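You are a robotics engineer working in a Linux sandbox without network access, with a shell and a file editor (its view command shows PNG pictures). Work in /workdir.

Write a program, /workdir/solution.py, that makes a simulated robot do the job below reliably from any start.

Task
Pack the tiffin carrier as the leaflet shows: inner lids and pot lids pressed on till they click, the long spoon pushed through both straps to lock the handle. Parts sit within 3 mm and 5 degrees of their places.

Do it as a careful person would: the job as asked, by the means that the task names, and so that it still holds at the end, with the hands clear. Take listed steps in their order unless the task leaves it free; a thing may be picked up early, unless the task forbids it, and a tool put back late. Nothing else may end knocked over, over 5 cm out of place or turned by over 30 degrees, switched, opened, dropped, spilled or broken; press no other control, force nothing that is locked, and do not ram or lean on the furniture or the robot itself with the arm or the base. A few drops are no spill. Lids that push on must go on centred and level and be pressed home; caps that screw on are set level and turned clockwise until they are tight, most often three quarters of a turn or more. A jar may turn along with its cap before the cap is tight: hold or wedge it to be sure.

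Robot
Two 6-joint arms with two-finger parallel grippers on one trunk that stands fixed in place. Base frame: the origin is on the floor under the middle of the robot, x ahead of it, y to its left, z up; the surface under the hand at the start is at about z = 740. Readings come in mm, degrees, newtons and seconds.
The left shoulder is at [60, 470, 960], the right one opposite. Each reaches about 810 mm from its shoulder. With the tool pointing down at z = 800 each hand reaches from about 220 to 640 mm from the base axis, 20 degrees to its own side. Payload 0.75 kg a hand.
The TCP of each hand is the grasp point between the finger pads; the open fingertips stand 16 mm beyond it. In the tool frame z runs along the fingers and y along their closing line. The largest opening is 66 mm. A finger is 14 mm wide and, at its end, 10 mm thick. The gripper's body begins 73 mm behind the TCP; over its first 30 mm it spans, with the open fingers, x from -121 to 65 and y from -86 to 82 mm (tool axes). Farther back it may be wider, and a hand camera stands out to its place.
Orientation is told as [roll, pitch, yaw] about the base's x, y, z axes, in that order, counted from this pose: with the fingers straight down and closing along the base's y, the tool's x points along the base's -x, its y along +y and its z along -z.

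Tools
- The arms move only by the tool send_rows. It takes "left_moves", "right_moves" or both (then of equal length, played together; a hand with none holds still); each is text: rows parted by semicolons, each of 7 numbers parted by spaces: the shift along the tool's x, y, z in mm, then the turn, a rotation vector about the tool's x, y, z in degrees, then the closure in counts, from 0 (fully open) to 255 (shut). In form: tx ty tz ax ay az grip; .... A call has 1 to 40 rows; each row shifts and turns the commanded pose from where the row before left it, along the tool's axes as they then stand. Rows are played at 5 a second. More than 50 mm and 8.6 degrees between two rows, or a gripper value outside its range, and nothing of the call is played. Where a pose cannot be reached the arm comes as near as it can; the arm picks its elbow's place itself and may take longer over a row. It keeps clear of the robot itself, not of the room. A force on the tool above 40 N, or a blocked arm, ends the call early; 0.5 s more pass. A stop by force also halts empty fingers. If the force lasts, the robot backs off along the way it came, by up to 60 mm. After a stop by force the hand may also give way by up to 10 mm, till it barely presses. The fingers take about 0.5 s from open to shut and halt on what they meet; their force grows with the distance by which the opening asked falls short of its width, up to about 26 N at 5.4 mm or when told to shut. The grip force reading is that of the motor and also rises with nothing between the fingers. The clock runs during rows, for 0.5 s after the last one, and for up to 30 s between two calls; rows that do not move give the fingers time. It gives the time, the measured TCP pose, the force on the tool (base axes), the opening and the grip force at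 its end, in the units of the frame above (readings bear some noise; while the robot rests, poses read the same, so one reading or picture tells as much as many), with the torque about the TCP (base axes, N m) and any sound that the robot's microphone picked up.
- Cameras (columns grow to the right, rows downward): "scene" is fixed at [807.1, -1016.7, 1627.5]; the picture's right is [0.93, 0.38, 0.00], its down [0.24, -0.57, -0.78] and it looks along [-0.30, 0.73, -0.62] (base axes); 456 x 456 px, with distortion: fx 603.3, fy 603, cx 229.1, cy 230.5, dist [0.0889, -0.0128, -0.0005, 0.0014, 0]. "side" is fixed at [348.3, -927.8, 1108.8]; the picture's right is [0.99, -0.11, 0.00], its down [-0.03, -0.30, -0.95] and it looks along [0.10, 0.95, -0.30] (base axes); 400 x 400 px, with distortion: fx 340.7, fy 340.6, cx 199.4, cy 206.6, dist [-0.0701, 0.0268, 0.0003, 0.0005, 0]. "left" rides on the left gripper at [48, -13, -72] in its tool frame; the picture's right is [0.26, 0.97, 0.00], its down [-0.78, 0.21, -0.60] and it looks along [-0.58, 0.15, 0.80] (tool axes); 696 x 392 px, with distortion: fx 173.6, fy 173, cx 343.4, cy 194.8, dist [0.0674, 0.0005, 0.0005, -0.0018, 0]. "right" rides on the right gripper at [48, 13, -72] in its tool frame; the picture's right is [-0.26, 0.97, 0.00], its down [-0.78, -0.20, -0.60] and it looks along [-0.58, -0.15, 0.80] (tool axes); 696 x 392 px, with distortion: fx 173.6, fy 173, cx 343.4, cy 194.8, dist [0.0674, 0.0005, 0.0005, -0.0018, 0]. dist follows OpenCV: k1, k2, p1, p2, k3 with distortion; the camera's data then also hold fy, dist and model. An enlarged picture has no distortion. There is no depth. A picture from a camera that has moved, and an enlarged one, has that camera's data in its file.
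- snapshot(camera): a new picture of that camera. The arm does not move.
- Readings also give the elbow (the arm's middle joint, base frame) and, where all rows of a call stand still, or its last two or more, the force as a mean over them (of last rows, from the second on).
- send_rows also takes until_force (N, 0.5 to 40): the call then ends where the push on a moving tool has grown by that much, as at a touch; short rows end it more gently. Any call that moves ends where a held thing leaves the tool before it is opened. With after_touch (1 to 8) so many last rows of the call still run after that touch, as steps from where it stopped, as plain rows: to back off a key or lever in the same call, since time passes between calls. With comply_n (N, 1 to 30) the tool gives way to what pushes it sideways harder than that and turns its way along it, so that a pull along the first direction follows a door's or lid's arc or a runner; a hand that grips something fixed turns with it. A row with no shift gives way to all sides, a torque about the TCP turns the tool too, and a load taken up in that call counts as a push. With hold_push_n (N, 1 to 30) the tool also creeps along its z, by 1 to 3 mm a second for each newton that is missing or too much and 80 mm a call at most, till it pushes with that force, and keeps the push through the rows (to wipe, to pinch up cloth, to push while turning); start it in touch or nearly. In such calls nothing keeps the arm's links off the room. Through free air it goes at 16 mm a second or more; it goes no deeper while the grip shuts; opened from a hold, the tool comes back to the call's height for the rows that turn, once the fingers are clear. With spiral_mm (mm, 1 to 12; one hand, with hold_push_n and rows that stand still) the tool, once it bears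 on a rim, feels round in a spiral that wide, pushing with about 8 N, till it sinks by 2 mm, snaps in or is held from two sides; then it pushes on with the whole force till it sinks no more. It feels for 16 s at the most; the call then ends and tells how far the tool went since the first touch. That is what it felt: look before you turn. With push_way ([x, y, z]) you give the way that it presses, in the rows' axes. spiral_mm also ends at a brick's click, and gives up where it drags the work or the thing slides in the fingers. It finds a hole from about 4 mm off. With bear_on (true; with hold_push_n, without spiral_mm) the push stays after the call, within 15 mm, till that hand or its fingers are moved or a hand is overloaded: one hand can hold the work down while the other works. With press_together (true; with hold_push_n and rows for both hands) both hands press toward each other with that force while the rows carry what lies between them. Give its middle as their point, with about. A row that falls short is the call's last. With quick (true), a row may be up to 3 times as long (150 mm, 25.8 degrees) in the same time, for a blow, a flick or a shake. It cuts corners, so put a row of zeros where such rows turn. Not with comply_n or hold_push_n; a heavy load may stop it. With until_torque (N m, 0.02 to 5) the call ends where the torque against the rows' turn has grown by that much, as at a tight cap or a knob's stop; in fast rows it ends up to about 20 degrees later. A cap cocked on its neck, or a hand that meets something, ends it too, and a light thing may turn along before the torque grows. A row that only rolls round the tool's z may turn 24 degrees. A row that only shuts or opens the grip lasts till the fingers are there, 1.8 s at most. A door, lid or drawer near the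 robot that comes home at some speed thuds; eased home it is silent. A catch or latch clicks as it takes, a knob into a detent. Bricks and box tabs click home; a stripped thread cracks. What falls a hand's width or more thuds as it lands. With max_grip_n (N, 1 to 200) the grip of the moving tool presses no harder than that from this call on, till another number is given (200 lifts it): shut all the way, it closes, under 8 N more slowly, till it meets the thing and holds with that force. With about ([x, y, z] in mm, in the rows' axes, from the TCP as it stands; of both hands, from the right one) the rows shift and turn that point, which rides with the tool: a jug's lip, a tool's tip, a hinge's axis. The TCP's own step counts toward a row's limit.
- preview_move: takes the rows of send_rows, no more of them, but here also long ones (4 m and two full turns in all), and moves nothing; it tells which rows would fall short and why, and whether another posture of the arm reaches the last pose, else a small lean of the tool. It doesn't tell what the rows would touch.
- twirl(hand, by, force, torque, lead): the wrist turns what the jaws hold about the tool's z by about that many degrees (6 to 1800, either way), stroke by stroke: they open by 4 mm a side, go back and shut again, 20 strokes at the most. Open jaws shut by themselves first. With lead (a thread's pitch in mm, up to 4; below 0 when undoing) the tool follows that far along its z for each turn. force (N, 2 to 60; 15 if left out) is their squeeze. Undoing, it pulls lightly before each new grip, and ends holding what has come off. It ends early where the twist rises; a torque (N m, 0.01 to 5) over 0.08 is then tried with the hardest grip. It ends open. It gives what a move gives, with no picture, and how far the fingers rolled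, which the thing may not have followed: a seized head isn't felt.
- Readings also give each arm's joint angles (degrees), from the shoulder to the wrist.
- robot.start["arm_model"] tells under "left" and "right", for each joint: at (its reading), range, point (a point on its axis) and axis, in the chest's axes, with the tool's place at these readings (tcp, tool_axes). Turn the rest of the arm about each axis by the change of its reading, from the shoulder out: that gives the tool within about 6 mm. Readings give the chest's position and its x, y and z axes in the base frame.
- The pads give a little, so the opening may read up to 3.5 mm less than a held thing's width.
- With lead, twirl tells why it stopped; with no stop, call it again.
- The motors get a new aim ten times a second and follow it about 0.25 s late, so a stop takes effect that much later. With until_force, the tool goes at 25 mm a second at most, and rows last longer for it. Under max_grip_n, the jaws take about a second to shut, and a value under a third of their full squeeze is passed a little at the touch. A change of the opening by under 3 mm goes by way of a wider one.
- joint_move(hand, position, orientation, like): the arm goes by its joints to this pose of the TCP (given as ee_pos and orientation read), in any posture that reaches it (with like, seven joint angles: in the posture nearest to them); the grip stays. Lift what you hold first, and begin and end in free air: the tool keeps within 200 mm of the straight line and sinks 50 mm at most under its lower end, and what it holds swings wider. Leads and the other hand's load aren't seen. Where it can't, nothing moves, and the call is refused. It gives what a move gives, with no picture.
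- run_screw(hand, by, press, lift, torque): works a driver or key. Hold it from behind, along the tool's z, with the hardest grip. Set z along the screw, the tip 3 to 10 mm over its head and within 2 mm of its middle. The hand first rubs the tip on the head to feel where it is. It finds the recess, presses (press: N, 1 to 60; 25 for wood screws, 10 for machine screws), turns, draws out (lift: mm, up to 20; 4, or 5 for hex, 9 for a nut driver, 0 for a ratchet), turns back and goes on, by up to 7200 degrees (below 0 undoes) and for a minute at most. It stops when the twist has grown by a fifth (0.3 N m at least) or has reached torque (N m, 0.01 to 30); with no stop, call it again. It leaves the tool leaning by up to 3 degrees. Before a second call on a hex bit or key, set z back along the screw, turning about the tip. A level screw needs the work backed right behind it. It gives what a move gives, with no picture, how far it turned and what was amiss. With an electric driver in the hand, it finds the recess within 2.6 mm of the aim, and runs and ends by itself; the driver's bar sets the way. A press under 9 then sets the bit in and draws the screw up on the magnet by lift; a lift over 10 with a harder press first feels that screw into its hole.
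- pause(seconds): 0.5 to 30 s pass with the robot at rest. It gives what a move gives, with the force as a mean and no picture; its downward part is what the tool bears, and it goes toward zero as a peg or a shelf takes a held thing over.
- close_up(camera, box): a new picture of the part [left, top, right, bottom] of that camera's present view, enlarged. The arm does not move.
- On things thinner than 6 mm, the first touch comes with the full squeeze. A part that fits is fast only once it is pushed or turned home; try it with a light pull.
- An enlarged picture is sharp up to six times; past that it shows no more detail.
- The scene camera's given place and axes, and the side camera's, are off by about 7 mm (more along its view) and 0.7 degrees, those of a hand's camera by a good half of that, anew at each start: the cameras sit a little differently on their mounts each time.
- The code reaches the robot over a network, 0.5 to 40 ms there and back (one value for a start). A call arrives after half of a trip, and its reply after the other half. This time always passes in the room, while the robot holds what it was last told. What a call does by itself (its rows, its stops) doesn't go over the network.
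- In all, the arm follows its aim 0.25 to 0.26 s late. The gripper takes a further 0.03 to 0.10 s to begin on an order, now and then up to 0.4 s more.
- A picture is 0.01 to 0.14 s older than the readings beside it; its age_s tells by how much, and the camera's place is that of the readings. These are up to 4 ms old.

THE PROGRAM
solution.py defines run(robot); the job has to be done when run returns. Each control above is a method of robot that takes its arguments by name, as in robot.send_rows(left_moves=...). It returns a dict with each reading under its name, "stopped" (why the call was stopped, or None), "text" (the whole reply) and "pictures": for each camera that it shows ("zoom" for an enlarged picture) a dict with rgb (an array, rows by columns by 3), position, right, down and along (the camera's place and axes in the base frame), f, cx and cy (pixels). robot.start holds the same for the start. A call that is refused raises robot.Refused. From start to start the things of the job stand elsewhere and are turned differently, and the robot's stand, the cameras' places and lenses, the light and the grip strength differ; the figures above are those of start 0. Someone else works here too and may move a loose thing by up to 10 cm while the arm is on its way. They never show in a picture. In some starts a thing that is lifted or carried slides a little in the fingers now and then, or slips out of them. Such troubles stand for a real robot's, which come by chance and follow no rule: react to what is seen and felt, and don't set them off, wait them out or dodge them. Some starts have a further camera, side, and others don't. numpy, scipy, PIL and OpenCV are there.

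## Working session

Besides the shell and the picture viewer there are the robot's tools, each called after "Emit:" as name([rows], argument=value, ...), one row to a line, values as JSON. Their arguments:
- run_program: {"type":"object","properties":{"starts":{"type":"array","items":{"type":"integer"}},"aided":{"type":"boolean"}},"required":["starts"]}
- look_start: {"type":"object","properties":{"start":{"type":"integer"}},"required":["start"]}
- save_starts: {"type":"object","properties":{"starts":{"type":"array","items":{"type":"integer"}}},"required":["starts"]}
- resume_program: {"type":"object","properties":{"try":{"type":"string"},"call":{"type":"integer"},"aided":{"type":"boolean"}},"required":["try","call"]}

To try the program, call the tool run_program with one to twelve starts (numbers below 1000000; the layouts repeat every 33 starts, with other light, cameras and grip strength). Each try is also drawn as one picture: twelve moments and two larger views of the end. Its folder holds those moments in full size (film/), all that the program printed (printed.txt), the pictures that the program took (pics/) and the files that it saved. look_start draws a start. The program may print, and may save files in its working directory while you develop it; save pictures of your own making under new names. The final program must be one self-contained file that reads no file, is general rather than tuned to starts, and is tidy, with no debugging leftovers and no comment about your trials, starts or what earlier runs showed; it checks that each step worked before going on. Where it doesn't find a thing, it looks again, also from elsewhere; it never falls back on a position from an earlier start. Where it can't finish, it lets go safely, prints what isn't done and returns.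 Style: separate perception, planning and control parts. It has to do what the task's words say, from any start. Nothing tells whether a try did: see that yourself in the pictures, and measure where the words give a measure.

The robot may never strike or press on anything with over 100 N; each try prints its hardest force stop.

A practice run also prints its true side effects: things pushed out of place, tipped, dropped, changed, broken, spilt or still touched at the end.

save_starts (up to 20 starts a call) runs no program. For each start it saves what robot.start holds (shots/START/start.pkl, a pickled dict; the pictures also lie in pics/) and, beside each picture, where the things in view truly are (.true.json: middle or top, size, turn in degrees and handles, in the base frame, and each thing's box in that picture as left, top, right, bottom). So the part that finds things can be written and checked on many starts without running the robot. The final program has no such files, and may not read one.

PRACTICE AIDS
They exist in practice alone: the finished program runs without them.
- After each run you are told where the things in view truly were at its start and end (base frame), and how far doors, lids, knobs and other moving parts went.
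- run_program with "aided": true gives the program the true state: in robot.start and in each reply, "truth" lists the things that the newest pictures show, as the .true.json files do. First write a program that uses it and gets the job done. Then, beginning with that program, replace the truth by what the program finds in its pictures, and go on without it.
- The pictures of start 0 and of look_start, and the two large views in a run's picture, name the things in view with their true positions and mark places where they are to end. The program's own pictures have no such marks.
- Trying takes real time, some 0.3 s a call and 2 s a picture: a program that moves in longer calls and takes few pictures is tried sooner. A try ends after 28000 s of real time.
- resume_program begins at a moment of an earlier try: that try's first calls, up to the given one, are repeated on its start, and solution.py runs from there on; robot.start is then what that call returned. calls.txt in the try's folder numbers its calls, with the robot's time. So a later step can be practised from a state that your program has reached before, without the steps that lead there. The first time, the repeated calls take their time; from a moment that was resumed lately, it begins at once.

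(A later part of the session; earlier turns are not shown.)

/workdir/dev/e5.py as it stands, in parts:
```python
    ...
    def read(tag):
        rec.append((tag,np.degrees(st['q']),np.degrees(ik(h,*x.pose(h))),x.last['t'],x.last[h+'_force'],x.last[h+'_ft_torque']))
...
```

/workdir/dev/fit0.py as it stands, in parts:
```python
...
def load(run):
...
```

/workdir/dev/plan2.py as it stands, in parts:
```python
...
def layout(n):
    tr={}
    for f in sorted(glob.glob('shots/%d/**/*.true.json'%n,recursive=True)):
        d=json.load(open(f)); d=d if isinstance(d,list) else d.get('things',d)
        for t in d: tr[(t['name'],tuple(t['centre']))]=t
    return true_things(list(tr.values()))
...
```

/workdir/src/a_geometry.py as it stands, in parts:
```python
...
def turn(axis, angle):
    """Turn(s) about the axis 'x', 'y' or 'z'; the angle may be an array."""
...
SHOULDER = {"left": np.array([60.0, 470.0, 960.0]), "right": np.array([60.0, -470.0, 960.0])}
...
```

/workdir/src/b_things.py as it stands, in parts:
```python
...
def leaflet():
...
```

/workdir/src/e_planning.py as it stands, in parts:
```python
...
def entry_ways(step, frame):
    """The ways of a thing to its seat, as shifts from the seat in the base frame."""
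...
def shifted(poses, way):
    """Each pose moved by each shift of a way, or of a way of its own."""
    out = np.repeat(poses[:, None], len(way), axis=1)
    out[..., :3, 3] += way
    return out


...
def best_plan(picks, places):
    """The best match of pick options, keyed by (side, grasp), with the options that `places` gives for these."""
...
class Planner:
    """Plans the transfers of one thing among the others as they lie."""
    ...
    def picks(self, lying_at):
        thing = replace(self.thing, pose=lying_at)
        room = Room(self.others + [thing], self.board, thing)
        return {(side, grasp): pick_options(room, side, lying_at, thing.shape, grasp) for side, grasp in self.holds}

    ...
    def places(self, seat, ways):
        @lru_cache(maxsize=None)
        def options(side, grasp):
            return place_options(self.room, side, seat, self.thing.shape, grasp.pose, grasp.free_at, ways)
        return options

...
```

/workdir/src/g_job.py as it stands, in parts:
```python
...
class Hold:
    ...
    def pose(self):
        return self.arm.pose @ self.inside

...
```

```bash
cd /workdir && cat dev/logger.py dev/build.sh dev/pv.py dev/plan2.py; cat runs/018_start0/log.txt; ls runs/018_start0 runs/018_start0/pics
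```

```text
# ---------------- development log ----------------
import pickle,time,traceback
np.set_printoptions(linewidth=220,suppress=True,precision=1)
LOG=open('log.txt','w'); EV=[]; G={'truth':{},'n':0,'pics':0}
def say(*a):
    print('[%d %.0f]'%(G['n'],G['job'].link.readings['t']),*a,file=LOG,flush=True)
def f1(v): return '('+' '.join('%.1f'%x for x in np.ravel(v))+')'
def tru(thing,near=None):
    c=[t for t in G.get('now') or [] if NAME.get(t['name'],t['name'])==thing.name]
    if not c: return None
    ref=thing.place if near is None else near
    t=min(c,key=lambda t:norm(np.array(t['centre'])-ref)); p=np.array(t['centre'],float)
    if thing.kind=='frame': p[2]=750
    elif thing.kind!='spoon': p[2]-=thing.shape.height/2
    return p,t
def mid(thing,T=None):
    T=thing.pose if T is None else T
    if thing.kind=='frame': return T[:3,3]
    return T[:3,3] if thing.kind=='spoon' else apply(T,[0,0,thing.shape.height/2])-[0,0,thing.shape.height/2]
def wrapm(cls,name,before=None,after=None):
    old=getattr(cls,name)
    def new(self,*a,**k):
        if before: before(self,*a,**k)
        r=old(self,*a,**k)
        if after:
            try: after(self,r,*a,**k)
            except Exception: say('logger',traceback.format_exc()[-300:])
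        return r
    setattr(cls,name,new)
def _picture(self,side,box):
    r=self.robot.close_up(camera=side,box=[int(e) for e in box]); G['n']+=1; G['pics']+=1; p=r['pictures']['zoom']; p['index']=G['pics']
    if r.get('truth'): G['now']=r['truth']
    EV.append(('pic',G['n'],dict({k:v for k,v in p.items() if k!='rgb'},cam=side,truth=r.get('truth'),read={k:v for k,v in self.readings.items() if k not in('pictures','text','truth')})))
    return p
Link.picture=_picture
def _play(self,r,side,rows):
    G['n']+=1
    if r or self.readings.get('heard'): say('   !!',r,self.readings.get('heard'))
wrapm(Link,'play',after=_play)
def _vinit(self,r,picture,*a): self.index=picture['index']
wrapm(View,'__init__',after=_vinit)
_follow=follow
def follow(views,parts,start,spread,others,held=False,pivot=(0,0,0)):
    T=_follow(views,parts,start,spread,others,held,pivot); t=G['lastfit']
    nm={id(v):k for k,v in SHAPES.items()}
    EV.append(('follow',G['n'],dict(views=[(v.index,v.opening) for v in views],parts=[(nm[id(s)],p) for s,p in parts],start=start,spread=spread,held=held,pivot=pivot,out=T,err={v.model.side:(v.model.error.copy(),v.model.told_mount) for v in views},others=[([(nm[id(s)],p) for s,p in o.parts],o.pose(),o.held) for o in others])))
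    G.setdefault('fits',[]).append('%s%d/%d'%('' if T is not None else 'FAIL',t.seen,100*t.agreement)); return T
_fit=fit
def fit(views,targets,*a,**k):
    G['lastfit']=targets[0]; return _fit(views,targets,*a,**k)
def fits(): return ' '.join(G.pop('fits',[]))
def _survey(j,r):
    say('survey missing',r,'board',f1(j.table.board[:2,3]),*[h[0]+f1(deg(a.model.error[:6]))+f1(a.model.error[9:12]) for h,a in j.arms.items()])
    say('   ',' '.join('%s%s%s'%(t.name,f1(t.place),'^%d'%deg(lean_of(t.pose)) if lean_of(t.pose)>.04 else '') for t in j.table.things))
wrapm(Job,'survey',after=_survey)
def _pick0(j,thing,plan): say('== pick',thing.name,plan.side,'rating %.0f'%plan.rating,'tilt %.0f'%deg(lean_of(plan.pick@DOWN)),'heading %.0f>%.0f'%(deg(yaw_of(plan.pick@DOWN)),deg(yaw_of(plan.place@DOWN))),'again'*thing.packed); G['was']=thing.pose.copy()
def _hinit(h,r,arm,thing,grasp):
    s=thing.shape.symmetries(360)@grasp.pose; e=min((untwist(inv(T)@inv(h.inside)) for T in s),key=lambda e:norm(e[3:]))
    say('   grasp: seen-survey',f1(thing.place-G['was'][:3,3]),'tool err',f1(e[:3]),'width',arm.width,fits()); G['in0']=h.inside
wrapm(Job,'pick',before=_pick0); wrapm(Hold,'__init__',after=_hinit)
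def inhand(h):
    d=untwist(inv(G['in0'])@h.inside); G['in0']=h.inside; t=tru(h.thing,h.pose[:3,3])
    return 'hand'+f1(d[:3])+f1(deg(d[3:]))+' lean %.1f'%deg(lean_of(h.pose))+('/%s'%t[1].get('tilt') if t else '')
wrapm(Job,'lift',after=lambda j,r: say('   lifted',inhand(j.hold),'w',j.hold.arm.width,fits()))
def _align(j,r,step,place):
    h=j.hold; fr=j.table.frame; rel=mid(h.thing,h.pose)-j.seat(step)[:3,3]; a,b=tru(h.thing,h.pose[:3,3]),tru(j.table.called(step.onto) if step.onto else fr); s=''
    if a and b:
        true=a[0]-np.r_[b[0][:2],750+step.seat[2,3]]-(0 if step.onto else fr.pose[:3,:3]@step.seat[:3,3]*[1,1,0]); s='ERR'+f1(rel-true)
    say('   align rel',f1(rel),s,inhand(h),'fr',f1(fr.place),'%.1f %.1f'%(deg(lean_of(fr.pose)),deg(yaw_of(fr.pose))),fits())
wrapm(Job,'align',after=_align)
def _bear(a,r,goals,force,point): say('     bear %.0f n%d'%(-force[2],len(goals)),f1(a.pose[:3,3]-goals[-1][:3,3]),'F',f1(a.link.readings[a.side+'_force']))
wrapm(Arm,'bear',after=_bear)
def _glide(a,r,goal,way,d): say('     glide',f1(a.pose[:3,3]-goal[:3,3]-way*d[-1]))
wrapm(Arm,'glide',after=_glide)
def _inspect(j,r,step,arm):
    t=j.begun; a,b=tru(t),tru(j.table.frame); fr=j.table.frame.pose; s=''
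    if a and b: s='TRUE'+f1(fr[:3,:3].T@(a[0]-b[0])-step.seat[:3,3])+' tilt %s frame %s %s'%(a[1].get('tilt'),f1(b[0][:2]),b[1]['yaw'])
    say('   inspect',r,f1(j.off[:3,3]),'%.1f'%deg(lean_of(j.off)),s,fits())
wrapm(Job,'inspect',after=_inspect)
wrapm(Job,'put_down',before=lambda j,spot,plan: say('   put down at',f1(spot[:3,3])))
def _minit(m,r,text): say('   MISHAP',text,fits())
Mishap.__init__=lambda self,text:(Exception.__init__(self,text),_minit(self,None,text))[0]
wrapm(Job,'__init__',after=lambda j,r,robot: G.update(job=j))
_run=run
def run(robot):
    try: _run(robot)
    except Exception: print(traceback.format_exc()[-900:])
    finally: pickle.dump(EV,open('events.pkl','wb')); say('end cpu %.0f'%time.process_time())
#!/bin/bash
cd /workdir; cat src/[a-g]_*.py > solution.py
if [ "$1" = dev ]; then head -2 dev/truthworld.py >> solution.py; cat dev/logger.py $2 >> solution.py; fi
python3 -c "exec(open('solution.py').read())"
import sys,time; sys.path.insert(0,'/workdir/dev')
from data import *
from scipy.optimize import least_squares
exec(''.join(open('/workdir/'+f).read() for f in ['src/a_geometry.py','src/b_things.py','src/c_perception.py','src/d_finding.py','src/e_planning.py','src/f_control.py','src/g_job.py','dev/truthworld.py']))
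np.set_printoptions(precision=1,suppress=True,linewidth=200)
def toolpose(r,h): return pose(Rotation.from_euler('xyz',r[h+'_orientation'],degrees=True).as_matrix()@DOWN[:3,:3],r[h+'_ee_pos'])
def survey(run):
    log,pics=load(run); st=log[0][2]
    def told(h):
        m0=inv(toolpose(st,h))@camera_pose(st['pictures'][h])
        return m0@twist(np.median([untwist(inv(m0)@inv(toolpose(p['read'],h))@camera_pose(p)) for p in pics if p['cam']==h],0))
    models={h:ArmModel(h,told(h)) for h in('left','right')}
    V={h:[View(p,models[h],p['read'][h+'_grip_width']) for p in pics if p['cam']==h and 'dist' not in p][:11] for h in models}
    truth={(t['name'],tuple(t['centre'])):t for p in pics+[st] for t in p['truth'] or []}
    return models,V,list(truth.values())
def draw(view,matches=(),k=1,hulls=False):
    im=(255*cv2.cvtColor(view.lab,cv2.COLOR_Lab2BGR).clip(0,1)**.8).astype(np.uint8); im=cv2.resize(im,None,fx=k,fy=k,interpolation=cv2.INTER_CUBIC)
    for m in matches:
        if m.view is view:
            ok=((np.abs(m.offsets)<2)&(m.strengths>.25)).any(1)
            for p,o in zip(m.pixels,ok): cv2.circle(im,tuple((((p+.5)*k-.5)*16).astype(int)),12,(0,255,0) if o else (0,0,255),-1,cv2.LINE_AA,4)
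    if hulls:
        for h in finger_hulls(round(view.opening)):
            c=np.concatenate([np.linspace(a,b,12) for a in h.corners for b in h.corners]); C=apply(inv(view.model.mount()),c); C=C[C[:,2]>5]
            cv2.polylines(im,[cv2.convexHull((view.pixels(C)*k).astype(np.int32))],True,(0,255,255),1)
    return im
def sheet(ims,cols,out='/tmp/m.png',scale=1):
    h=max(i.shape[0] for i in ims); w=max(i.shape[1] for i in ims); ims=[np.pad(i,((0,h-i.shape[0]),(0,w-i.shape[1]),(0,0))) for i in ims]
    while len(ims)%cols: ims.append(ims[0]*0)
    cv2.imwrite(out,cv2.resize(np.vstack([np.hstack(ims[i:i+cols]) for i in range(0,len(ims),cols)]),None,fx=scale,fy=scale,interpolation=cv2.INTER_AREA))
exec(open('/workdir/dev/pv.py').read())
def layout(n):
    tr={}
    for f in sorted(glob.glob('shots/%d/**/*.true.json'%n,recursive=True)):
        d=json.load(open(f)); d=d if isinstance(d,list) else d.get('things',d)
        for t in d: tr[(t['name'],tuple(t['centre']))]=t
    return true_things(list(tr.values()))
if __name__=='__main__':
  for n in range(int(sys.argv[1]),33,2):
    things,B=layout(n); fr=[t for t in things if t.kind=='frame'][0]; t0=time.time()
    if fr.pose[:3,0]@(SHOULDER['right']-fr.place)<0: fr.pose=fr.pose@turn('z',np.pi)
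    out=[]
    for st in leaflet():
        c=[t for t in things if not t.packed and t.kind==st.kind and (t.name==st.name or 'lid' in st.kind)]
        if not c: out.append('?'); things.append(Thing(st.name,st.kind,fr.pose@st.seat,True)); continue
        th=c[0]; P=Planner(things,B,th); on=P.places(fr.pose@st.seat,entry_ways(st,fr.pose)); pk=P.picks(th.pose); p=best_plan(pk,on)
        s='%s%.0f'%((p.side or '-')[0],p.rating)
        if p.rating<16:
            r=P.relay(P,on,fr.place+[0,0,0]); s+='(p%.0f R%.0f)'%(max(o.ratings.max() for o in pk.values()),r[0])
        out.append(s); th.pose=fr.pose@st.seat; th.packed=True
    print(n,fr.place[:2],' '.join(out),'%.0fs'%(time.time()-t0),flush=True)
[37 58] survey missing [] board (462.3 16.3) l(0.5 -0.7 0.4 -2.8 -1.5 -1.3)(2.9 0.1 -3.5) r(-0.3 -0.2 0.6 -0.6 0.1 -3.7)(2.2 7.5 -1.8)
[37 58]     rasam tier(638.7 367.7 753.2) dal tier(587.9 162.5 752.2) rice tier(548.8 -144.5 750.0)^2 empty tier(399.6 -144.1 750.6) carrier lid(572.4 15.3 752.1) inner lid(434.2 389.9 752.9) inner lid(402.8 177.1 752.5) frame(417.1 16.5 751.7) pot lid(425.0 -259.5 751.9) pot lid(375.8 -414.6 750.6)^31 cashew pot(526.1 -409.8 751.6) spice pot(514.2 -260.0 750.2) rest(313.9 42.3 749.9) spoon(314.5 25.0 769.3) handle(334.7 -284.1 751.8)
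[37 58] end cpu 40
runs/018_start0:
calls.txt
events.pkl
film
film.png
log.txt
pics
printed.txt
solution.py

runs/018_start0/pics:
000_left.json
000_left.png
000_right.json
000_right.png
000_scene.json
000_scene.png
000_side.json
000_side.png
006_zoom.json
006_zoom.png
009_zoom.json
009_zoom.png
011_zoom.json
011_zoom.png
013_zoom.json
013_zoom.png
016_zoom.json
016_zoom.png
018_zoom.json
018_zoom.png
021_zoom.json
021_zoom.png
023_zoom.json
023_zoom.png
028_zoom.json
028_zoom.png
031_zoom.json
031_zoom.png
033_zoom.json
033_zoom.png
035_zoom.json
035_zoom.png
038_zoom.json
038_zoom.png
040_zoom.json
040_zoom.png
043_zoom.json
043_zoom.png
045_zoom.json
045_zoom.png
```

```bash
cd /workdir && sed -i 's/out = np.repeat(poses\[:, None\], len(way), axis=1)/out = np.repeat(poses[:, None], np.shape(way)[-2], axis=1)/' src/e_planning.py && OMP_NUM_THREADS=1 timeout 100 python3 - <<'E'
__name__='x'
exec(open('/workdir/dev/plan2.py').read())
things,B=layout(0); fr=[t for t in things if t.kind=='frame'][0]
if fr.pose[:3,0]@(SHOULDER['right']-fr.place)<0: fr.pose=fr.pose@turn('z',np.pi)
for st in leaflet():
    t0=time.time()
    c=[t for t in things if not t.packed and t.kind==st.kind and (t.name==st.name or 'lid' in st.kind)]
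    th=c[0]; P=Planner(things,B,th); on=P.places(fr.pose@st.seat,entry_ways(st,fr.pose)); pk=P.picks(th.pose); p=best_plan(pk,on)
    print(st.name,p.side,round(p.rating),round(time.time()-t0,1)); th.pose=fr.pose@st.seat; th.packed=True
E
dev/build.sh dev; cat dev/truthworld.py | head -30; cat runs/018_start18/log.txt
```

```text
rice tier right 31 1.9
dal tier left 31 1.6
dal tier's inner lid left 24 1.2
rasam tier left 32 0.9
rasam tier's inner lid left 24 0.5
empty tier right 30 1.6
cashew pot right 23 2.3
spice pot right 21 1.6
cashew pot's lid right 22 0.6
spice pot's lid right 26 0.5
carrier lid left 28 0.5
handle right 27 0.3
spoon right 29 0.1
KIND={'carrier frame':'frame','carrier handle':'handle','long spoon':'spoon','spoon rest':'rest','inner lid':'inner lid','pot lid':'pot lid','carrier lid':'carrier lid'}
NAME={'spice powder pot':'spice pot','carrier frame':'frame','carrier handle':'handle','long spoon':'spoon','spoon rest':'rest'}
def true_pose(t,board):
    n=t['name']; k=KIND.get(n) or n.split()[-1]; c=np.array(t['centre'],float); T=turn('z',rad(t.get('yaw',0)))
    if k=='spoon': return k,shift(*c)@T
    if t.get('tilt'):
        d=(c[:2]-board[:2]); e=np.abs(d)-[175,430]; i=e.argmax(); o=np.zeros(3); o[i]=np.sign(d[i])
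        T=twist(np.r_[0,0,0,np.cross([0,0,1],o)*rad(t['tilt'])])@T
    return k,shift(*c)@T@shift(z=-SHAPES[k].height/2)
def true_things(truth):
    b=([t for t in truth if t['name']=='blue board']+[dict(centre=[460,20,745],yaw=-90)])[0]; board=np.array(b['centre']); out=[]
    for t in truth:
        if t is b or not (t['name'] in KIND or t['name'].split()[-1] in ('tier','pot')): continue
        k,T=true_pose(t,board); out.append(Thing(NAME.get(t['name'],t['name']),k,T))
    return out,shift(*board[:2],750)@turn('z',rad(b['yaw']))
[37 58] survey missing [] board (465.3 -28.3) l(0.2 -0.3 0.8 0.1 -1.4 3.0)(-1.2 2.8 5.2) r(-0.3 -0.1 0.1 1.4 -1.7 -0.5)(-2.1 -2.6 2.5)
[37 58]     rasam tier(563.8 311.5 749.9) dal tier(554.4 131.7 750.5) rice tier(553.8 -187.6 751.0) empty tier(404.6 -189.2 750.4) carrier lid(575.5 -27.7 751.5) inner lid(332.5 350.7 751.9) inner lid(404.5 132.4 751.6) frame(420.2 -28.1 751.4) pot lid(430.8 -303.5 752.1) pot lid(453.3 -438.8 752.3) cashew pot(539.4 -407.2 751.8) spice pot(611.4 -321.5 752.9) rest(316.6 -3.0 749.7) spoon(317.2 -21.0 768.3) handle(340.7 -329.1 750.7)
[37 58] end cpu 47
```

Emit:
run_program(starts=[0,18], aided=true)

```text
start 0: the program ran to its end; ended at 1625 s after 750 calls; force stops 0; side effects: tiffin frame is still touched; picture: runs/019_start0/film.png
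truly, at the start (base frame, mm): carrier frame middle [415.0, 20.0, 875.0], turned -90.0 degrees; rice tier middle [550.0, -140.0, 777.0], turned -90.0 degrees; dal tier middle [585.0, 168.0, 777.0], turned 100.0 degrees; rasam tier middle [633.0, 373.0, 777.0], turned 9.0 degrees; empty tier middle [400.0, -140.0, 777.0], turned -90.0 degrees; spice powder pot middle [515.0, -255.0, 762.0], turned -90.0 degrees; cashew pot middle [528.0, -404.0, 762.0], turned 162.0 degrees; carrier lid middle [570.0, 20.0, 764.0], turned -90.0 degrees; carrier handle middle [335.0, -280.0, 777.0], turned -90.0 degrees; long spoon middle [312.0, 28.0, 768.0], turned -90.0 degrees; inner lid middle [400.0, 180.0, 758.0], turned -90.0 degrees; inner lid middle [430.0, 393.0, 758.0], turned -3.0 degrees; pot lid middle [377.0, -415.0, 758.0], turned -106.0 degrees; pot lid middle [425.0, -255.0, 760.0], turned -90.0 degrees; spoon rest middle [312.0, 45.0, 760.0], turned -90.0 degrees; blue board middle [460.0, 20.0, 745.0], turned -90.0 degrees
truly, at the end (base frame, mm): carrier frame middle [230.0, 88.0, 865.0], turned 158.0 degrees; rice tier middle [250.0, 89.0, 773.0], turned 176.0 degrees; dal tier middle [238.0, 88.0, 821.0], turned -54.0 degrees; rasam tier middle [634.0, 373.0, 777.0], turned 9.0 degrees; empty tier middle [401.0, -140.0, 777.0], turned -90.0 degrees; spice powder pot middle [516.0, -255.0, 762.0], turned -90.0 degrees; cashew pot middle [528.0, -404.0, 762.0], turned 162.0 degrees; carrier lid middle [571.0, 20.0, 764.0], turned -90.0 degrees; carrier handle middle [336.0, -280.0, 777.0], turned -90.0 degrees; long spoon middle [191.0, 46.0, 49.0], turned -69.0 degrees; inner lid middle [401.0, 180.0, 758.0], turned -90.0 degrees; inner lid middle [431.0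, 393.0, 758.0], turned -3.0 degrees; pot lid middle [377.0, -420.0, 756.0], turned -102.0 degrees; pot lid middle [426.0, -255.0, 760.0], turned -90.0 degrees; orange t-shirt middle [388.0, 612.0, 778.0]; blue plastic basin middle [495.0, 607.0, 765.0], turned -90.0 degrees
dal tier: the dal tier is not where it was
dal tier: the dal tier does not show on the carrier
dal tier: the dal tier does not show on the carrier
dal tier: the dal tier is not where it was
dal tier: the dal tier is not where it was
dal tier: the dal tier is not where it was
dal tier: the dal tier is not where it was
Not packed: dal tier, dal tier's inner lid, rasam tier, rasam tier's inner lid, empty tier, cashew pot, spice pot, cashew pot's lid, spice pot's lid, carrier lid, handle, spoon

start 18: the program ran to its end; ended at 743 s after 400 calls; force stops 1, the hardest at 41 N; side effects: spoon rest tipped; spoon rest on the floor; tiffin frame is still touched; picture: runs/019_start18/film.png
truly, at the start (base frame, mm): carrier frame middle [415.0, -30.0, 875.0], turned -90.0 degrees; rice tier middle [550.0, -190.0, 777.0], turned -90.0 degrees; dal tier middle [550.0, 130.0, 777.0], turned -90.0 degrees; rasam tier middle [559.0, 309.0, 777.0], turned -131.0 degrees; empty tier middle [400.0, -190.0, 777.0], turned -90.0 degrees; spice powder pot middle [605.0, -323.0, 762.0], turned 134.0 degrees; cashew pot middle [534.0, -409.0, 762.0], turned 112.0 degrees; carrier lid middle [570.0, -30.0, 764.0], turned -90.0 degrees; carrier handle middle [335.0, -330.0, 777.0], turned -90.0 degrees; long spoon middle [312.0, -22.0, 768.0], turned -90.0 degrees; inner lid middle [400.0, 130.0, 758.0], turned -90.0 degrees; inner lid middle [329.0, 348.0, 758.0], turned 172.0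 degrees; pot lid middle [447.0, -440.0, 760.0], turned 33.0 degrees; pot lid middle [425.0, -305.0, 760.0], turned -90.0 degrees; spoon rest middle [312.0, -5.0, 760.0], turned -90.0 degrees; blue board middle [460.0, -30.0, 745.0], turned -90.0 degrees
truly, at the end (base frame, mm): carrier frame middle [347.0, -100.0, 875.0], turned -91.0 degrees; rice tier middle [348.0, -101.0, 781.0], turned -76.0 degrees; dal tier middle [550.0, 130.0, 777.0], turned -90.0 degrees; rasam tier middle [559.0, 309.0, 777.0], turned -131.0 degrees; empty tier middle [421.0, -217.0, 777.0], turned -90.0 degrees; spice powder pot middle [605.0, -323.0, 762.0], turned 134.0 degrees; cashew pot middle [534.0, -409.0, 762.0], turned 112.0 degrees; carrier lid middle [570.0, -30.0, 764.0], turned -90.0 degrees; carrier handle middle [335.0, -330.0, 777.0], turned -90.0 degrees; long spoon middle [157.0, 0.0, 49.0], turned -98.0 degrees; inner lid middle [400.0, 130.0, 758.0], turned -90.0 degrees; inner lid middle [329.0, 348.0, 758.0], turned 172.0 degrees; pot lid middle [447.0, -440.0, 760.0], turned 33.0 degrees; pot lid middle [425.0, -305.0, 760.0], turned -90.0 degrees; blue board middle [460.0, -30.0, 745.0], turned -90.0 degrees; orange t-shirt middle [389.0, 562.0, 778.0]
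rice tier: the carrier is not where it was
rice tier: the rice tier does not show on the carrier
rice tier: the rice tier does not show on the carrier
rice tier: the rice tier is not where it was
stopped in row 9 (right hand): the force on the tool passed its limit at 41 N (the readings are from after the stop); the commanded pose is now the measured one
Not packed: rice tier, dal tier, dal tier's inner lid, rasam tier, rasam tier's inner lid, empty tier, cashew pot, spice pot, cashew pot's lid, spice pot's lid, carrier lid, handle, spoon
```

```bash
cd /workdir && head -70 runs/019_start0/log.txt | cut -c1-260; echo; head -40 runs/019_start18/log.txt | cut -c1-260
```

```text
[37 58] survey missing [] board (462.4 16.5) l(0.5 -0.7 0.4 -2.8 -1.5 -1.2)(2.8 0.1 -3.1) r(-0.3 -0.1 0.5 -0.6 0.2 -3.8)(2.1 7.8 -1.7)
[37 58]     rasam tier(638.8 367.8 753.2) dal tier(587.8 162.6 752.3) rice tier(548.8 -144.2 750.2)^2 empty tier(399.6 -144.0 750.5) carrier lid(572.4 15.5 752.1) inner lid(434.3 390.1 752.9) inner lid(402.8 177.2 752.5) frame(417.1 16.6 751.7) pot lid(425.0 -
[37 58] == pick rice tier right rating 31 tilt 8 heading 75>90 
[48 100]      glide (-0.9 -0.8 -1.2)
[49 101]    grasp: seen-survey (1.3 -0.1 1.2) tool err (0.6 0.7 1.4) width 3.6 73/100 142/96
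[52 104]    lifted hand(-1.0 -0.2 -1.3)(-0.2 -0.1 -0.0) lean 0.2/2 w 3.5 45/80
[55 110]    align rel (-132.8 1.6 72.8) ERR(-4.8 0.6 2.8) hand(-3.1 1.7 0.3)(1.7 2.2 -0.0) lean 2.2/1 fr (419.5 16.5 751.0) 0.3 -89.8 90/100 78/96
[58 116]    align rel (3.7 -0.6 12.8) ERR(-1.3 0.4 -1.2) hand(-0.1 -0.4 -0.3)(-0.6 0.1 0.0) lean 0.3/1 fr (415.9 15.8 754.0) 0.4 -90.3 90/85 122/96
[61 119]      glide (-0.0 0.1 0.9)
[62 121]      bear 5 n1 (-2.2 -2.4 -0.3) F (0.8 1.4 -0.3)
[69 127]    inspect True (-0.4 -1.0 -2.2) 1.0 TRUE(0.0 -1.1 -0.0) tilt 0 frame (389.0 17.0) -93.0 376/80 292/81
[69 127] == pick dal tier left rating 31 tilt 8 heading -75>-92 
[77 147]    MISHAP the dal tier is not where it was 71/100 FAIL136/53
[114 204] survey missing [] board (462.4 16.5) l(0.5 -0.7 0.4 -2.8 -1.5 -1.2)(2.8 0.1 -3.1) r(-0.3 -0.1 0.5 -0.6 0.2 -3.8)(2.1 7.8 -1.7)
[114 204]     rice tier(390.2 14.0 754.2) frame(391.2 13.5 750.2) rasam tier(638.9 367.3 753.4) dal tier(554.9 211.9 751.5) empty tier(400.0 -144.2 750.4) carrier lid(572.3 15.2 751.9) inner lid(434.6 389.9 752.2) inner lid(402.8 176.9 751.9) pot lid(425.0 -25
[114 204] == pick dal tier left rating 32 tilt 1 heading -60>-93 
[126 242]      glide (-0.2 -1.0 0.5)
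[127 242]    grasp: seen-survey (0.7 -0.2 1.4) tool err (-0.6 -0.2 0.3) width 3.3 1325/76 70/100 135/100
[130 246]    lifted hand(4.1 -7.8 -0.4)(-0.6 -0.5 0.0) lean 0.5/1 w 3.3 42/100
[133 253]    align rel (-126.2 8.5 26.5) ERR(0.6 2.7 -1.5) hand(-0.8 0.2 0.1)(0.1 0.5 -0.0) lean 0.8/0 fr (390.1 12.3 751.2) 0.2 -92.6 84/88 130/88
[136 259]    align rel (-0.7 -0.0 14.6) ERR(-1.0 0.8 -1.4) hand(0.5 0.2 -0.4)(0.3 -0.2 -0.0) lean 0.8/1 fr (391.5 12.7 752.0) 0.3 -92.8 84/98 211/90
[139 261]      glide (1.7 -1.3 0.4)
[140 263]      bear 5 n1 (-1.3 0.5 -1.9) F (0.5 1.7 9.1)
[142 268]    !! None thud
[147 269]    MISHAP the dal tier does not show on the carrier FAIL451/38
[256 491] survey missing [] board (462.4 16.5) l(0.5 -0.7 0.4 -2.8 -1.5 -1.2)(2.8 0.1 -3.1) r(-0.3 -0.1 0.5 -0.6 0.2 -3.8)(2.1 7.8 -1.7)
[256 491]     rice tier(300.9 112.7 756.5) frame(301.2 111.7 752.5) dal tier(300.6 113.1 803.5) rasam tier(638.7 367.4 752.9) empty tier(399.9 -144.4 750.6) carrier lid(572.3 15.6 752.5) inner lid(434.3 390.2 752.1) inner lid(402.7 177.0 752.0) pot lid(425.0 -
[256 491] == pick dal tier left rating 31 tilt 0 heading -143>-143 again
[268 538]      glide (0.6 0.3 -1.2)
[269 539]    grasp: seen-survey (0.4 -2.0 -0.7) tool err (2.5 0.3 1.7) width 2.4 FAIL1784/7 FAIL1241/45 FAIL1149/40 FAIL1252/46 FAIL1168/40 FAIL1285/59 FAIL1148/41 FAIL1148/41 FAIL1255/46 FAIL1163/39 FAIL1285/59 FAIL3173/13 FAIL3120/13 FAIL3180/13 FAIL3048/14 
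[273 541]    align rel (0.4 1.3 18.6) ERR(0.1 -0.1 0.6) hand(0.3 -0.6 -0.3)(0.6 -0.1 0.0) lean 0.8/1 fr (300.4 110.5 749.6) 0.5 -143.2 88/88 215/87
[276 544]      glide (-0.3 0.4 -1.0)
[277 546]      bear 5 n1 (-0.8 1.5 -0.5) F (0.3 0.4 6.9)
[284 551]    MISHAP the dal tier does not show on the carrier FAIL251/20
[393 774] survey missing ['frame'] board (462.4 16.5) l(0.5 -0.7 0.4 -2.8 -1.5 -1.2)(2.8 0.1 -3.1) r(-0.3 -0.1 0.5 -0.6 0.2 -3.8)(2.1 7.8 -1.7)
[393 774]     rice tier(300.1 111.5 753.6) frame(300.4 110.5 749.6) dal tier(299.3 111.7 802.0) rasam tier(639.0 367.2 752.7) empty tier(400.1 -143.8 750.2) carrier lid(572.2 15.4 752.7) inner lid(403.1 176.9 751.9) inner lid(434.6 389.9 752.2) pot lid(425.1 -
[393 774] == pick dal tier left rating 31 tilt 1 heading -143>-143 again
[400 816]    MISHAP the dal tier is not where it was FAIL1238/15 FAIL1098/28 FAIL1004/28 FAIL1128/24 FAIL1033/23 FAIL1149/27 FAIL1123/26 FAIL1108/24 FAIL1215/26 FAIL1022/27 FAIL1164/26 FAIL3105/13 FAIL3206/12 FAIL3146/12 FAIL3097/14 FAIL3035/14 FAIL1201/19 FAI
[509 1040] survey missing ['frame'] board (462.4 16.5) l(0.5 -0.7 0.4 -2.8 -1.5 -1.2)(2.8 0.1 -3.1) r(-0.3 -0.1 0.5 -0.6 0.2 -3.8)(2.1 7.8 -1.7)
[509 1040]     rice tier(300.1 111.5 753.6) frame(300.4 110.5 749.6) dal tier(299.3 111.7 802.0) rasam tier(638.8 367.2 752.9) empty tier(400.0 -144.2 750.5) carrier lid(572.7 15.4 752.3) inner lid(403.0 177.0 752.2) inner lid(434.8 390.0 752.5) pot lid(425.0 
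[509 1040] == pick dal tier left rating 31 tilt 1 heading -143>-143 again
[516 1082]    MISHAP the dal tier is not where it was FAIL1335/7 FAIL1140/30 FAIL958/25 FAIL1169/27 FAIL963/25 FAIL1076/21 FAIL3118/11 FAIL3144/13 FAIL3160/12 FAIL3109/14 FAIL3048/12 FAIL3085/13 FAIL3091/15 FAIL3023/14 FAIL3192/14 FAIL3116/13 FAIL1553/15 FAIL1
[625 1307] survey missing ['frame'] board (462.4 16.5) l(0.5 -0.7 0.4 -2.8 -1.5 -1.2)(2.8 0.1 -3.1) r(-0.3 -0.1 0.5 -0.6 0.2 -3.8)(2.1 7.8 -1.7)
[625 1307]     rice tier(300.1 111.5 753.6) frame(300.4 110.5 749.6) dal tier(299.3 111.7 802.0) rasam tier(638.9 367.3 753.2) empty tier(400.1 -144.7 750.8) carrier lid(572.8 15.4 752.3) inner lid(403.2 177.1 752.0) inner lid(434.8 390.1 752.6) pot lid(425.1 
[625 1307] == pick dal tier left rating 31 tilt 1 heading -143>-143 again
[632 1349]    MISHAP the dal tier is not where it was FAIL1290/11 FAIL917/27 FAIL930/26 FAIL926/28 FAIL936/22 FAIL940/30 FAIL3099/13 FAIL3137/14 FAIL3174/12 FAIL3104/14 FAIL3004/13 FAIL1141/22 FAIL949/18 FAIL1009/20 FAIL1093/18 FAIL904/30 FAIL3116/15 FAIL3078/
[741 1573] survey missing ['frame', 'spoon'] board (462.4 16.5) l(0.5 -0.7 0.4 -2.8 -1.5 -1.2)(2.8 0.1 -3.1) r(-0.3 -0.1 0.5 -0.6 0.2 -3.8)(2.1 7.8 -1.7)
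[741 1573]     rice tier(300.1 111.5 753.6) frame(300.4 110.5 749.6) dal tier(299.3 111.7 802.0) rasam tier(639.4 367.1 753.0) empty tier(400.4 -144.5 750.7) carrier lid(573.2 15.2 752.3) inner lid(403.7 177.1 751.9) inner lid(435.2 390.0 752.6) pot lid(425.3 
[741 1573] == pick dal tier left rating 31 tilt 1 heading -143>-143 again
[748 1615]    MISHAP the dal tier is not where it was FAIL1333/9 FAIL3132/11 FAIL3137/13 FAIL3079/12 FAIL3152/14 FAIL3074/12 FAIL928/29 FAIL908/28 FAIL844/21 FAIL964/26 FAIL877/30 FAIL3094/16 FAIL3110/16 FAIL3004/14 FAIL3146/14 FAIL3105/16 FAIL1057/20 FAIL957/
[750 1624] end cpu 1290

[37 58] survey missing [] board (465.1 -28.9) l(0.3 -0.3 0.7 0.0 -1.2 2.9)(-1.2 2.8 4.7) r(-0.3 -0.2 0.4 1.3 -1.9 -0.4)(-1.6 -2.7 1.9)
[37 58]     rasam tier(563.6 311.1 749.9) dal tier(554.3 131.4 750.6) rice tier(553.5 -188.0 751.0) empty tier(404.3 -189.3 750.4) carrier lid(575.1 -28.1 751.7) inner lid(332.3 350.0 752.1) inner lid(404.4 132.1 751.9) frame(420.0 -28.2 751.8) pot lid(430.4 -
[37 58] == pick rice tier right rating 32 tilt 2 heading 90>105 
[48 99]      glide (1.0 0.6 -0.3)
[49 100]    grasp: seen-survey (0.2 -0.6 1.5) tool err (0.3 -1.4 0.6) width 3.5 70/98 135/100
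[52 103]    lifted hand(-1.2 6.9 0.7)(0.1 1.3 0.0) lean 2.0/1 w 3.3 41/82
[55 110]    align rel (-127.7 1.1 71.7) ERR(-3.7 1.1 2.7) hand(-0.3 0.3 -0.2)(-0.0 0.1 0.0) lean 0.9/1 fr (420.2 -29.6 750.0) 0.3 -90.6 82/100 49/87
[58 116]    align rel (2.6 -1.2 15.1) ERR(-1.4 -0.2 1.1) hand(0.7 -0.5 -0.9)(-0.9 -0.6 -0.0) lean 1.4/1 fr (418.8 -28.7 751.2) 0.0 -89.8 82/78 108/86
[61 119]      glide (0.9 -0.0 -0.2)
[62 121]      bear 5 n1 (-0.8 -1.3 1.0) F (-0.9 -2.1 6.2)
[69 128]    inspect False (-4.2 -21.8 -9.4) 2.6 TRUE(0.0 -1.0 0.0) tilt 0 frame (386.0 -37.0) -91.0 253/62 259/64
[69 128] == pick rice tier right rating 32 tilt 3 heading 87>87 again
[81 147]      glide (0.6 -1.4 -0.9)
[82 148]    grasp: seen-survey (-14.9 -1.1 8.2) tool err (0.9 -0.9 0.9) width 2.6 64/81 124/91
[86 151]    MISHAP the carrier is not where it was 88/90 FAIL129/58
[87 155]    put down at (535.3 -244.4 750.0)
[92 164]      glide (0.3 -0.1 -0.4)
[93 166]      bear 5 n1 (0.1 0.1 2.8) F (-1.1 -1.7 13.4)
[131 224] survey missing [] board (465.1 -28.9) l(0.3 -0.3 0.7 0.0 -1.2 2.9)(-1.2 2.8 4.7) r(-0.3 -0.2 0.4 1.3 -1.9 -0.4)(-1.6 -2.7 1.9)
[131 224]     frame(393.7 -36.5 751.9) rasam tier(563.5 311.3 750.0) dal tier(554.5 131.8 750.3) rice tier(534.3 -246.1 751.0) empty tier(404.4 -189.7 750.6) carrier lid(575.8 -28.3 751.3) inner lid(332.4 350.1 751.6) inner lid(404.2 131.9 751.4) pot lid(430.4
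[131 224] == pick rice tier right rating 32 tilt 2 heading 30>84 
[142 264]      glide (-0.5 -0.7 -1.9)
[143 265]    grasp: seen-survey (1.4 0.7 0.6) tool err (0.6 -1.0 2.2) width 2.6 44/100 FAIL1577/33 1394/81 71/98 136/99
[146 268]    lifted hand(3.6 0.1 0.2)(-0.9 -0.3 0.0) lean 1.5/0 w 2.6 42/97
[149 274]    align rel (-130.7 15.2 71.4) ERR(-1.7 -0.8 0.4) hand(-0.9 1.2 0.6)(1.0 0.6 -0.0) lean 0.4/1 fr (394.1 -36.8 750.0) 0.0 -98.1 88/97 34/88
[152 280]    align rel (2.6 -0.1 15.4) ERR(0.6 0.9 -0.6) hand(0.0 -0.3 -0.2)(-0.6 0.2 0.0) lean 0.6/1 fr (393.0 -37.1 751.6) 0.0 -97.1 84/94 106/85
[155 282]      glide (0.3 -0.6 0.0)
[156 284]      bear 5 n1 (-1.4 -1.4 -0.6) F (0.1 -1.9 6.0)
[163 291]    MISHAP the rice tier does not show on the carrier FAIL143/39
[200 350] survey missing [] board (465.1 -28.9) l(0.3 -0.3 0.7 0.0 -1.2 2.9)(-1.2 2.8 4.7) r(-0.3 -0.2 0.4 1.3 -1.9 -0.4)(-1.6 -2.7 1.9)
[200 350]     frame(359.8 -38.0 751.0) rice tier(358.3 -39.6 754.2) rasam tier(563.8 311.5 749.7) dal tier(554.6 131.9 750.0) empty tier(404.5 -189.6 750.6) carrier lid(575.7 -28.0 751.1) inner lid(332.2 350.1 751.4) inner lid(404.5 131.9 751.0) pot lid(430.9 
[200 350] == pick rice tier right rating 33 tilt 0 heading 86>85 again
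[211 394]      glide (-0.3 1.3 -0.1)
[212 395]    grasp: seen-survey (-0.5 0.7 1.5) tool err (-1.2 -0.5 0.6) width 2.7 FAIL1394/25 FAIL2049/38 FAIL1854/42 FAIL1944/38 FAIL1889/42 FAIL1924/40 FAIL2436/43 FAIL2442/43 FAIL2411/42 FAIL2573/40 FAIL2429/43 FAIL2739/39 FAIL2813/39 FAIL2724/40 FAIL2810/3
[216 397]    align rel (0.1 3.2 15.5) ERR(0.1 1.2 0.5) hand(0.5 1.7 -0.8)(0.8 0.3 -0.0) lean 0.9/1 fr (357.5 -39.5 751.0) 0.1 -94.6 90/93 109/86
[219 400]      glide (-0.8 1.6 3.9)
[220 402]      bear 5 n1 (-1.9 -1.4 0.8) F (0.0 0.9 10.1)
[227 409]    inspect False (-2.2 -12.3 2.3) 0.5 TRUE(-0.0 0.0 -0.0) tilt 0 frame (330.0 -42.0) -96.0 258/71 268/97
[227 409] == pick rice tier right rating 22 tilt 1 heading 86>86 again
[239 426]      glide (-0.4 0.0 0.3)
```

View /workdir/runs/019_start0/film.png

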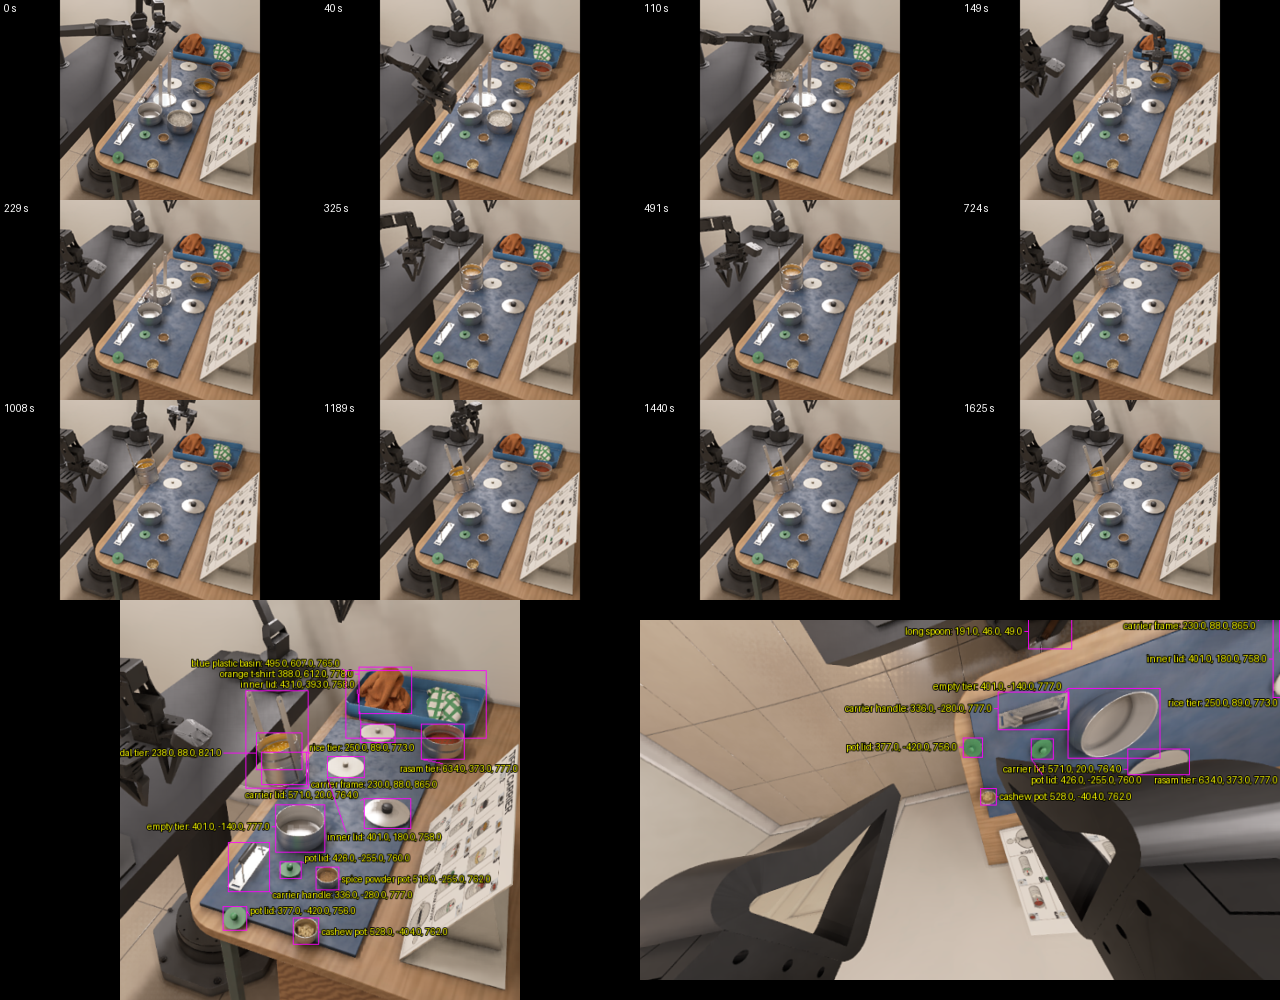

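```bash
cd /workdir && sed -n 60,95p runs/019_start0/calls.txt | cut -c1-150; cat dev/mont.py; python3 - <<'E'
import pickle
ev=pickle.load(open('/workdir/runs/019_start0/events.pkl','rb'))
for k,n,e in ev:
    if k=='pic' and 68<n<85:
        print(n,e['index'],e['cam'],e['read']['t'],[ (t['centre']) for t in e['truth'] or [] if t['name']=='dal tier'],e['read']['left_ee_pos'])
E
ls runs/019_start0/pics | grep png | sed -n 18,36p | tr '\n' ' '
```

```text
60 118.2 s send_rows
61 118.9 s send_rows
62 121.1 s send_rows
63 122.0 s send_rows
64 126.1 s send_rows
65 126.1 s close_up
66 126.1 s close_up
67 126.9 s send_rows
68 126.9 s close_up
69 126.9 s close_up
70 132.4 s send_rows
71 139.9 s send_rows
72 140.8 s send_rows
73 145.1 s send_rows
74 145.1 s close_up
75 145.3 s close_up
76 147.0 s send_rows
77 147.0 s close_up
78 149.3 s send_rows
79 153.8 s send_rows
80 155.1 s send_rows
81 156.6 s send_rows
82 156.6 s close_up
83 160.3 s send_rows
84 160.3 s close_up
85 162.4 s send_rows
86 162.4 s close_up
87 165.0 s send_rows
88 165.0 s close_up
89 168.5 s send_rows
90 168.5 s close_up
91 171.8 s send_rows
92 171.8 s close_up
93 174.4 s send_rows
94 174.4 s close_up
95 177.9 s send_rows
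import sys, cv2, numpy as np
def mont(files, out, cols=4, scale=1.0):
    ims=[cv2.imread(f) for f in files]
    ims=[cv2.resize(i,None,fx=scale,fy=scale,interpolation=cv2.INTER_AREA if scale<1 else cv2.INTER_CUBIC) for i in ims]
    h=max(i.shape[0] for i in ims); w=max(i.shape[1] for i in ims)
    rows=(len(ims)+cols-1)//cols
    M=np.zeros((rows*h,cols*w,3),np.uint8)
    for k,i in enumerate(ims):
        M[(k//cols)*h:(k//cols)*h+i.shape[0],(k%cols)*w:(k%cols)*w+i.shape[1]]=i
    cv2.imwrite(out,M)
if __name__=='__main__':
    mont(sys.argv[4:],sys.argv[1],int(sys.argv[2]),float(sys.argv[3]))
69 28 right 126.9 [[585.0, 168.0, 777.0]] [280.9, 450.5, 1078.9]
74 29 left 145.1 [[585.0, 168.0, 777.0]] [525.0, 155.4, 876.7]
75 30 left 145.1 [[585.0, 168.0, 777.0]] [525.0, 155.4, 876.7]
77 31 left 147.0 [[552.0, 216.0, 777.0]] [529.8, 153.3, 831.8]
82 32 left 156.6 [[552.0, 216.0, 777.0]] [304.3, 404.6, 1056.6]
84 33 left 160.3 [[552.0, 216.0, 777.0]] [427.2, 430.3, 1052.3]
040_zoom.png 043_zoom.png 045_zoom.png 049_zoom.png 050_zoom.png 053_zoom.png 063_zoom.png 066_zoom.png 067_zoom.png 070_zoom.png 071_zoom.png 079_zoom.png 080_zoom.png 082_zoom.png 083_zoom.png 089_zoom.png 090_zoom.png 092_zoom.png 098_zoom.png 
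```

```bash
cd /workdir/runs/019_start0/pics && python3 ../../../dev/mont.py /tmp/m.png 2 0.9 079_zoom.png 080_zoom.png 082_zoom.png 083_zoom.png
```

```text
(no output)
```

View /tmp/m.png

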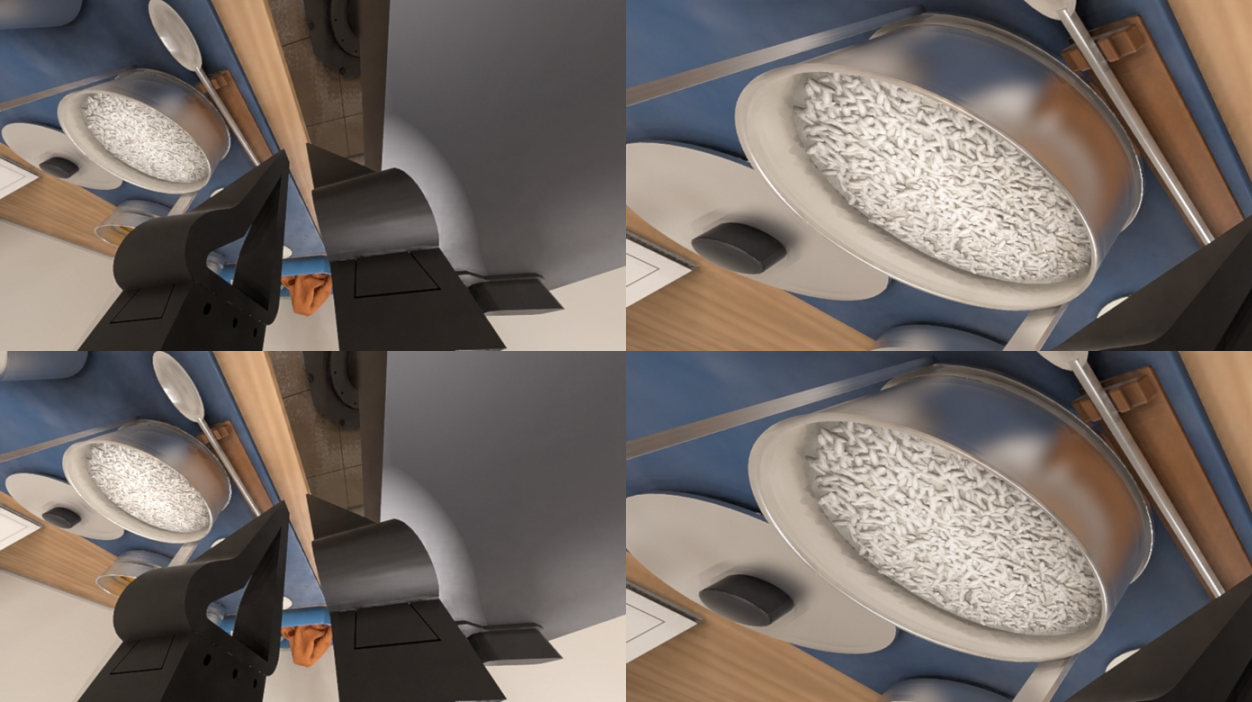

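```bash
cd /workdir/runs/019_start0/pics && python3 ../../../dev/mont.py /tmp/m.png 2 0.9 089_zoom.png 090_zoom.png 092_zoom.png 098_zoom.png
```

```text
(no output)
```

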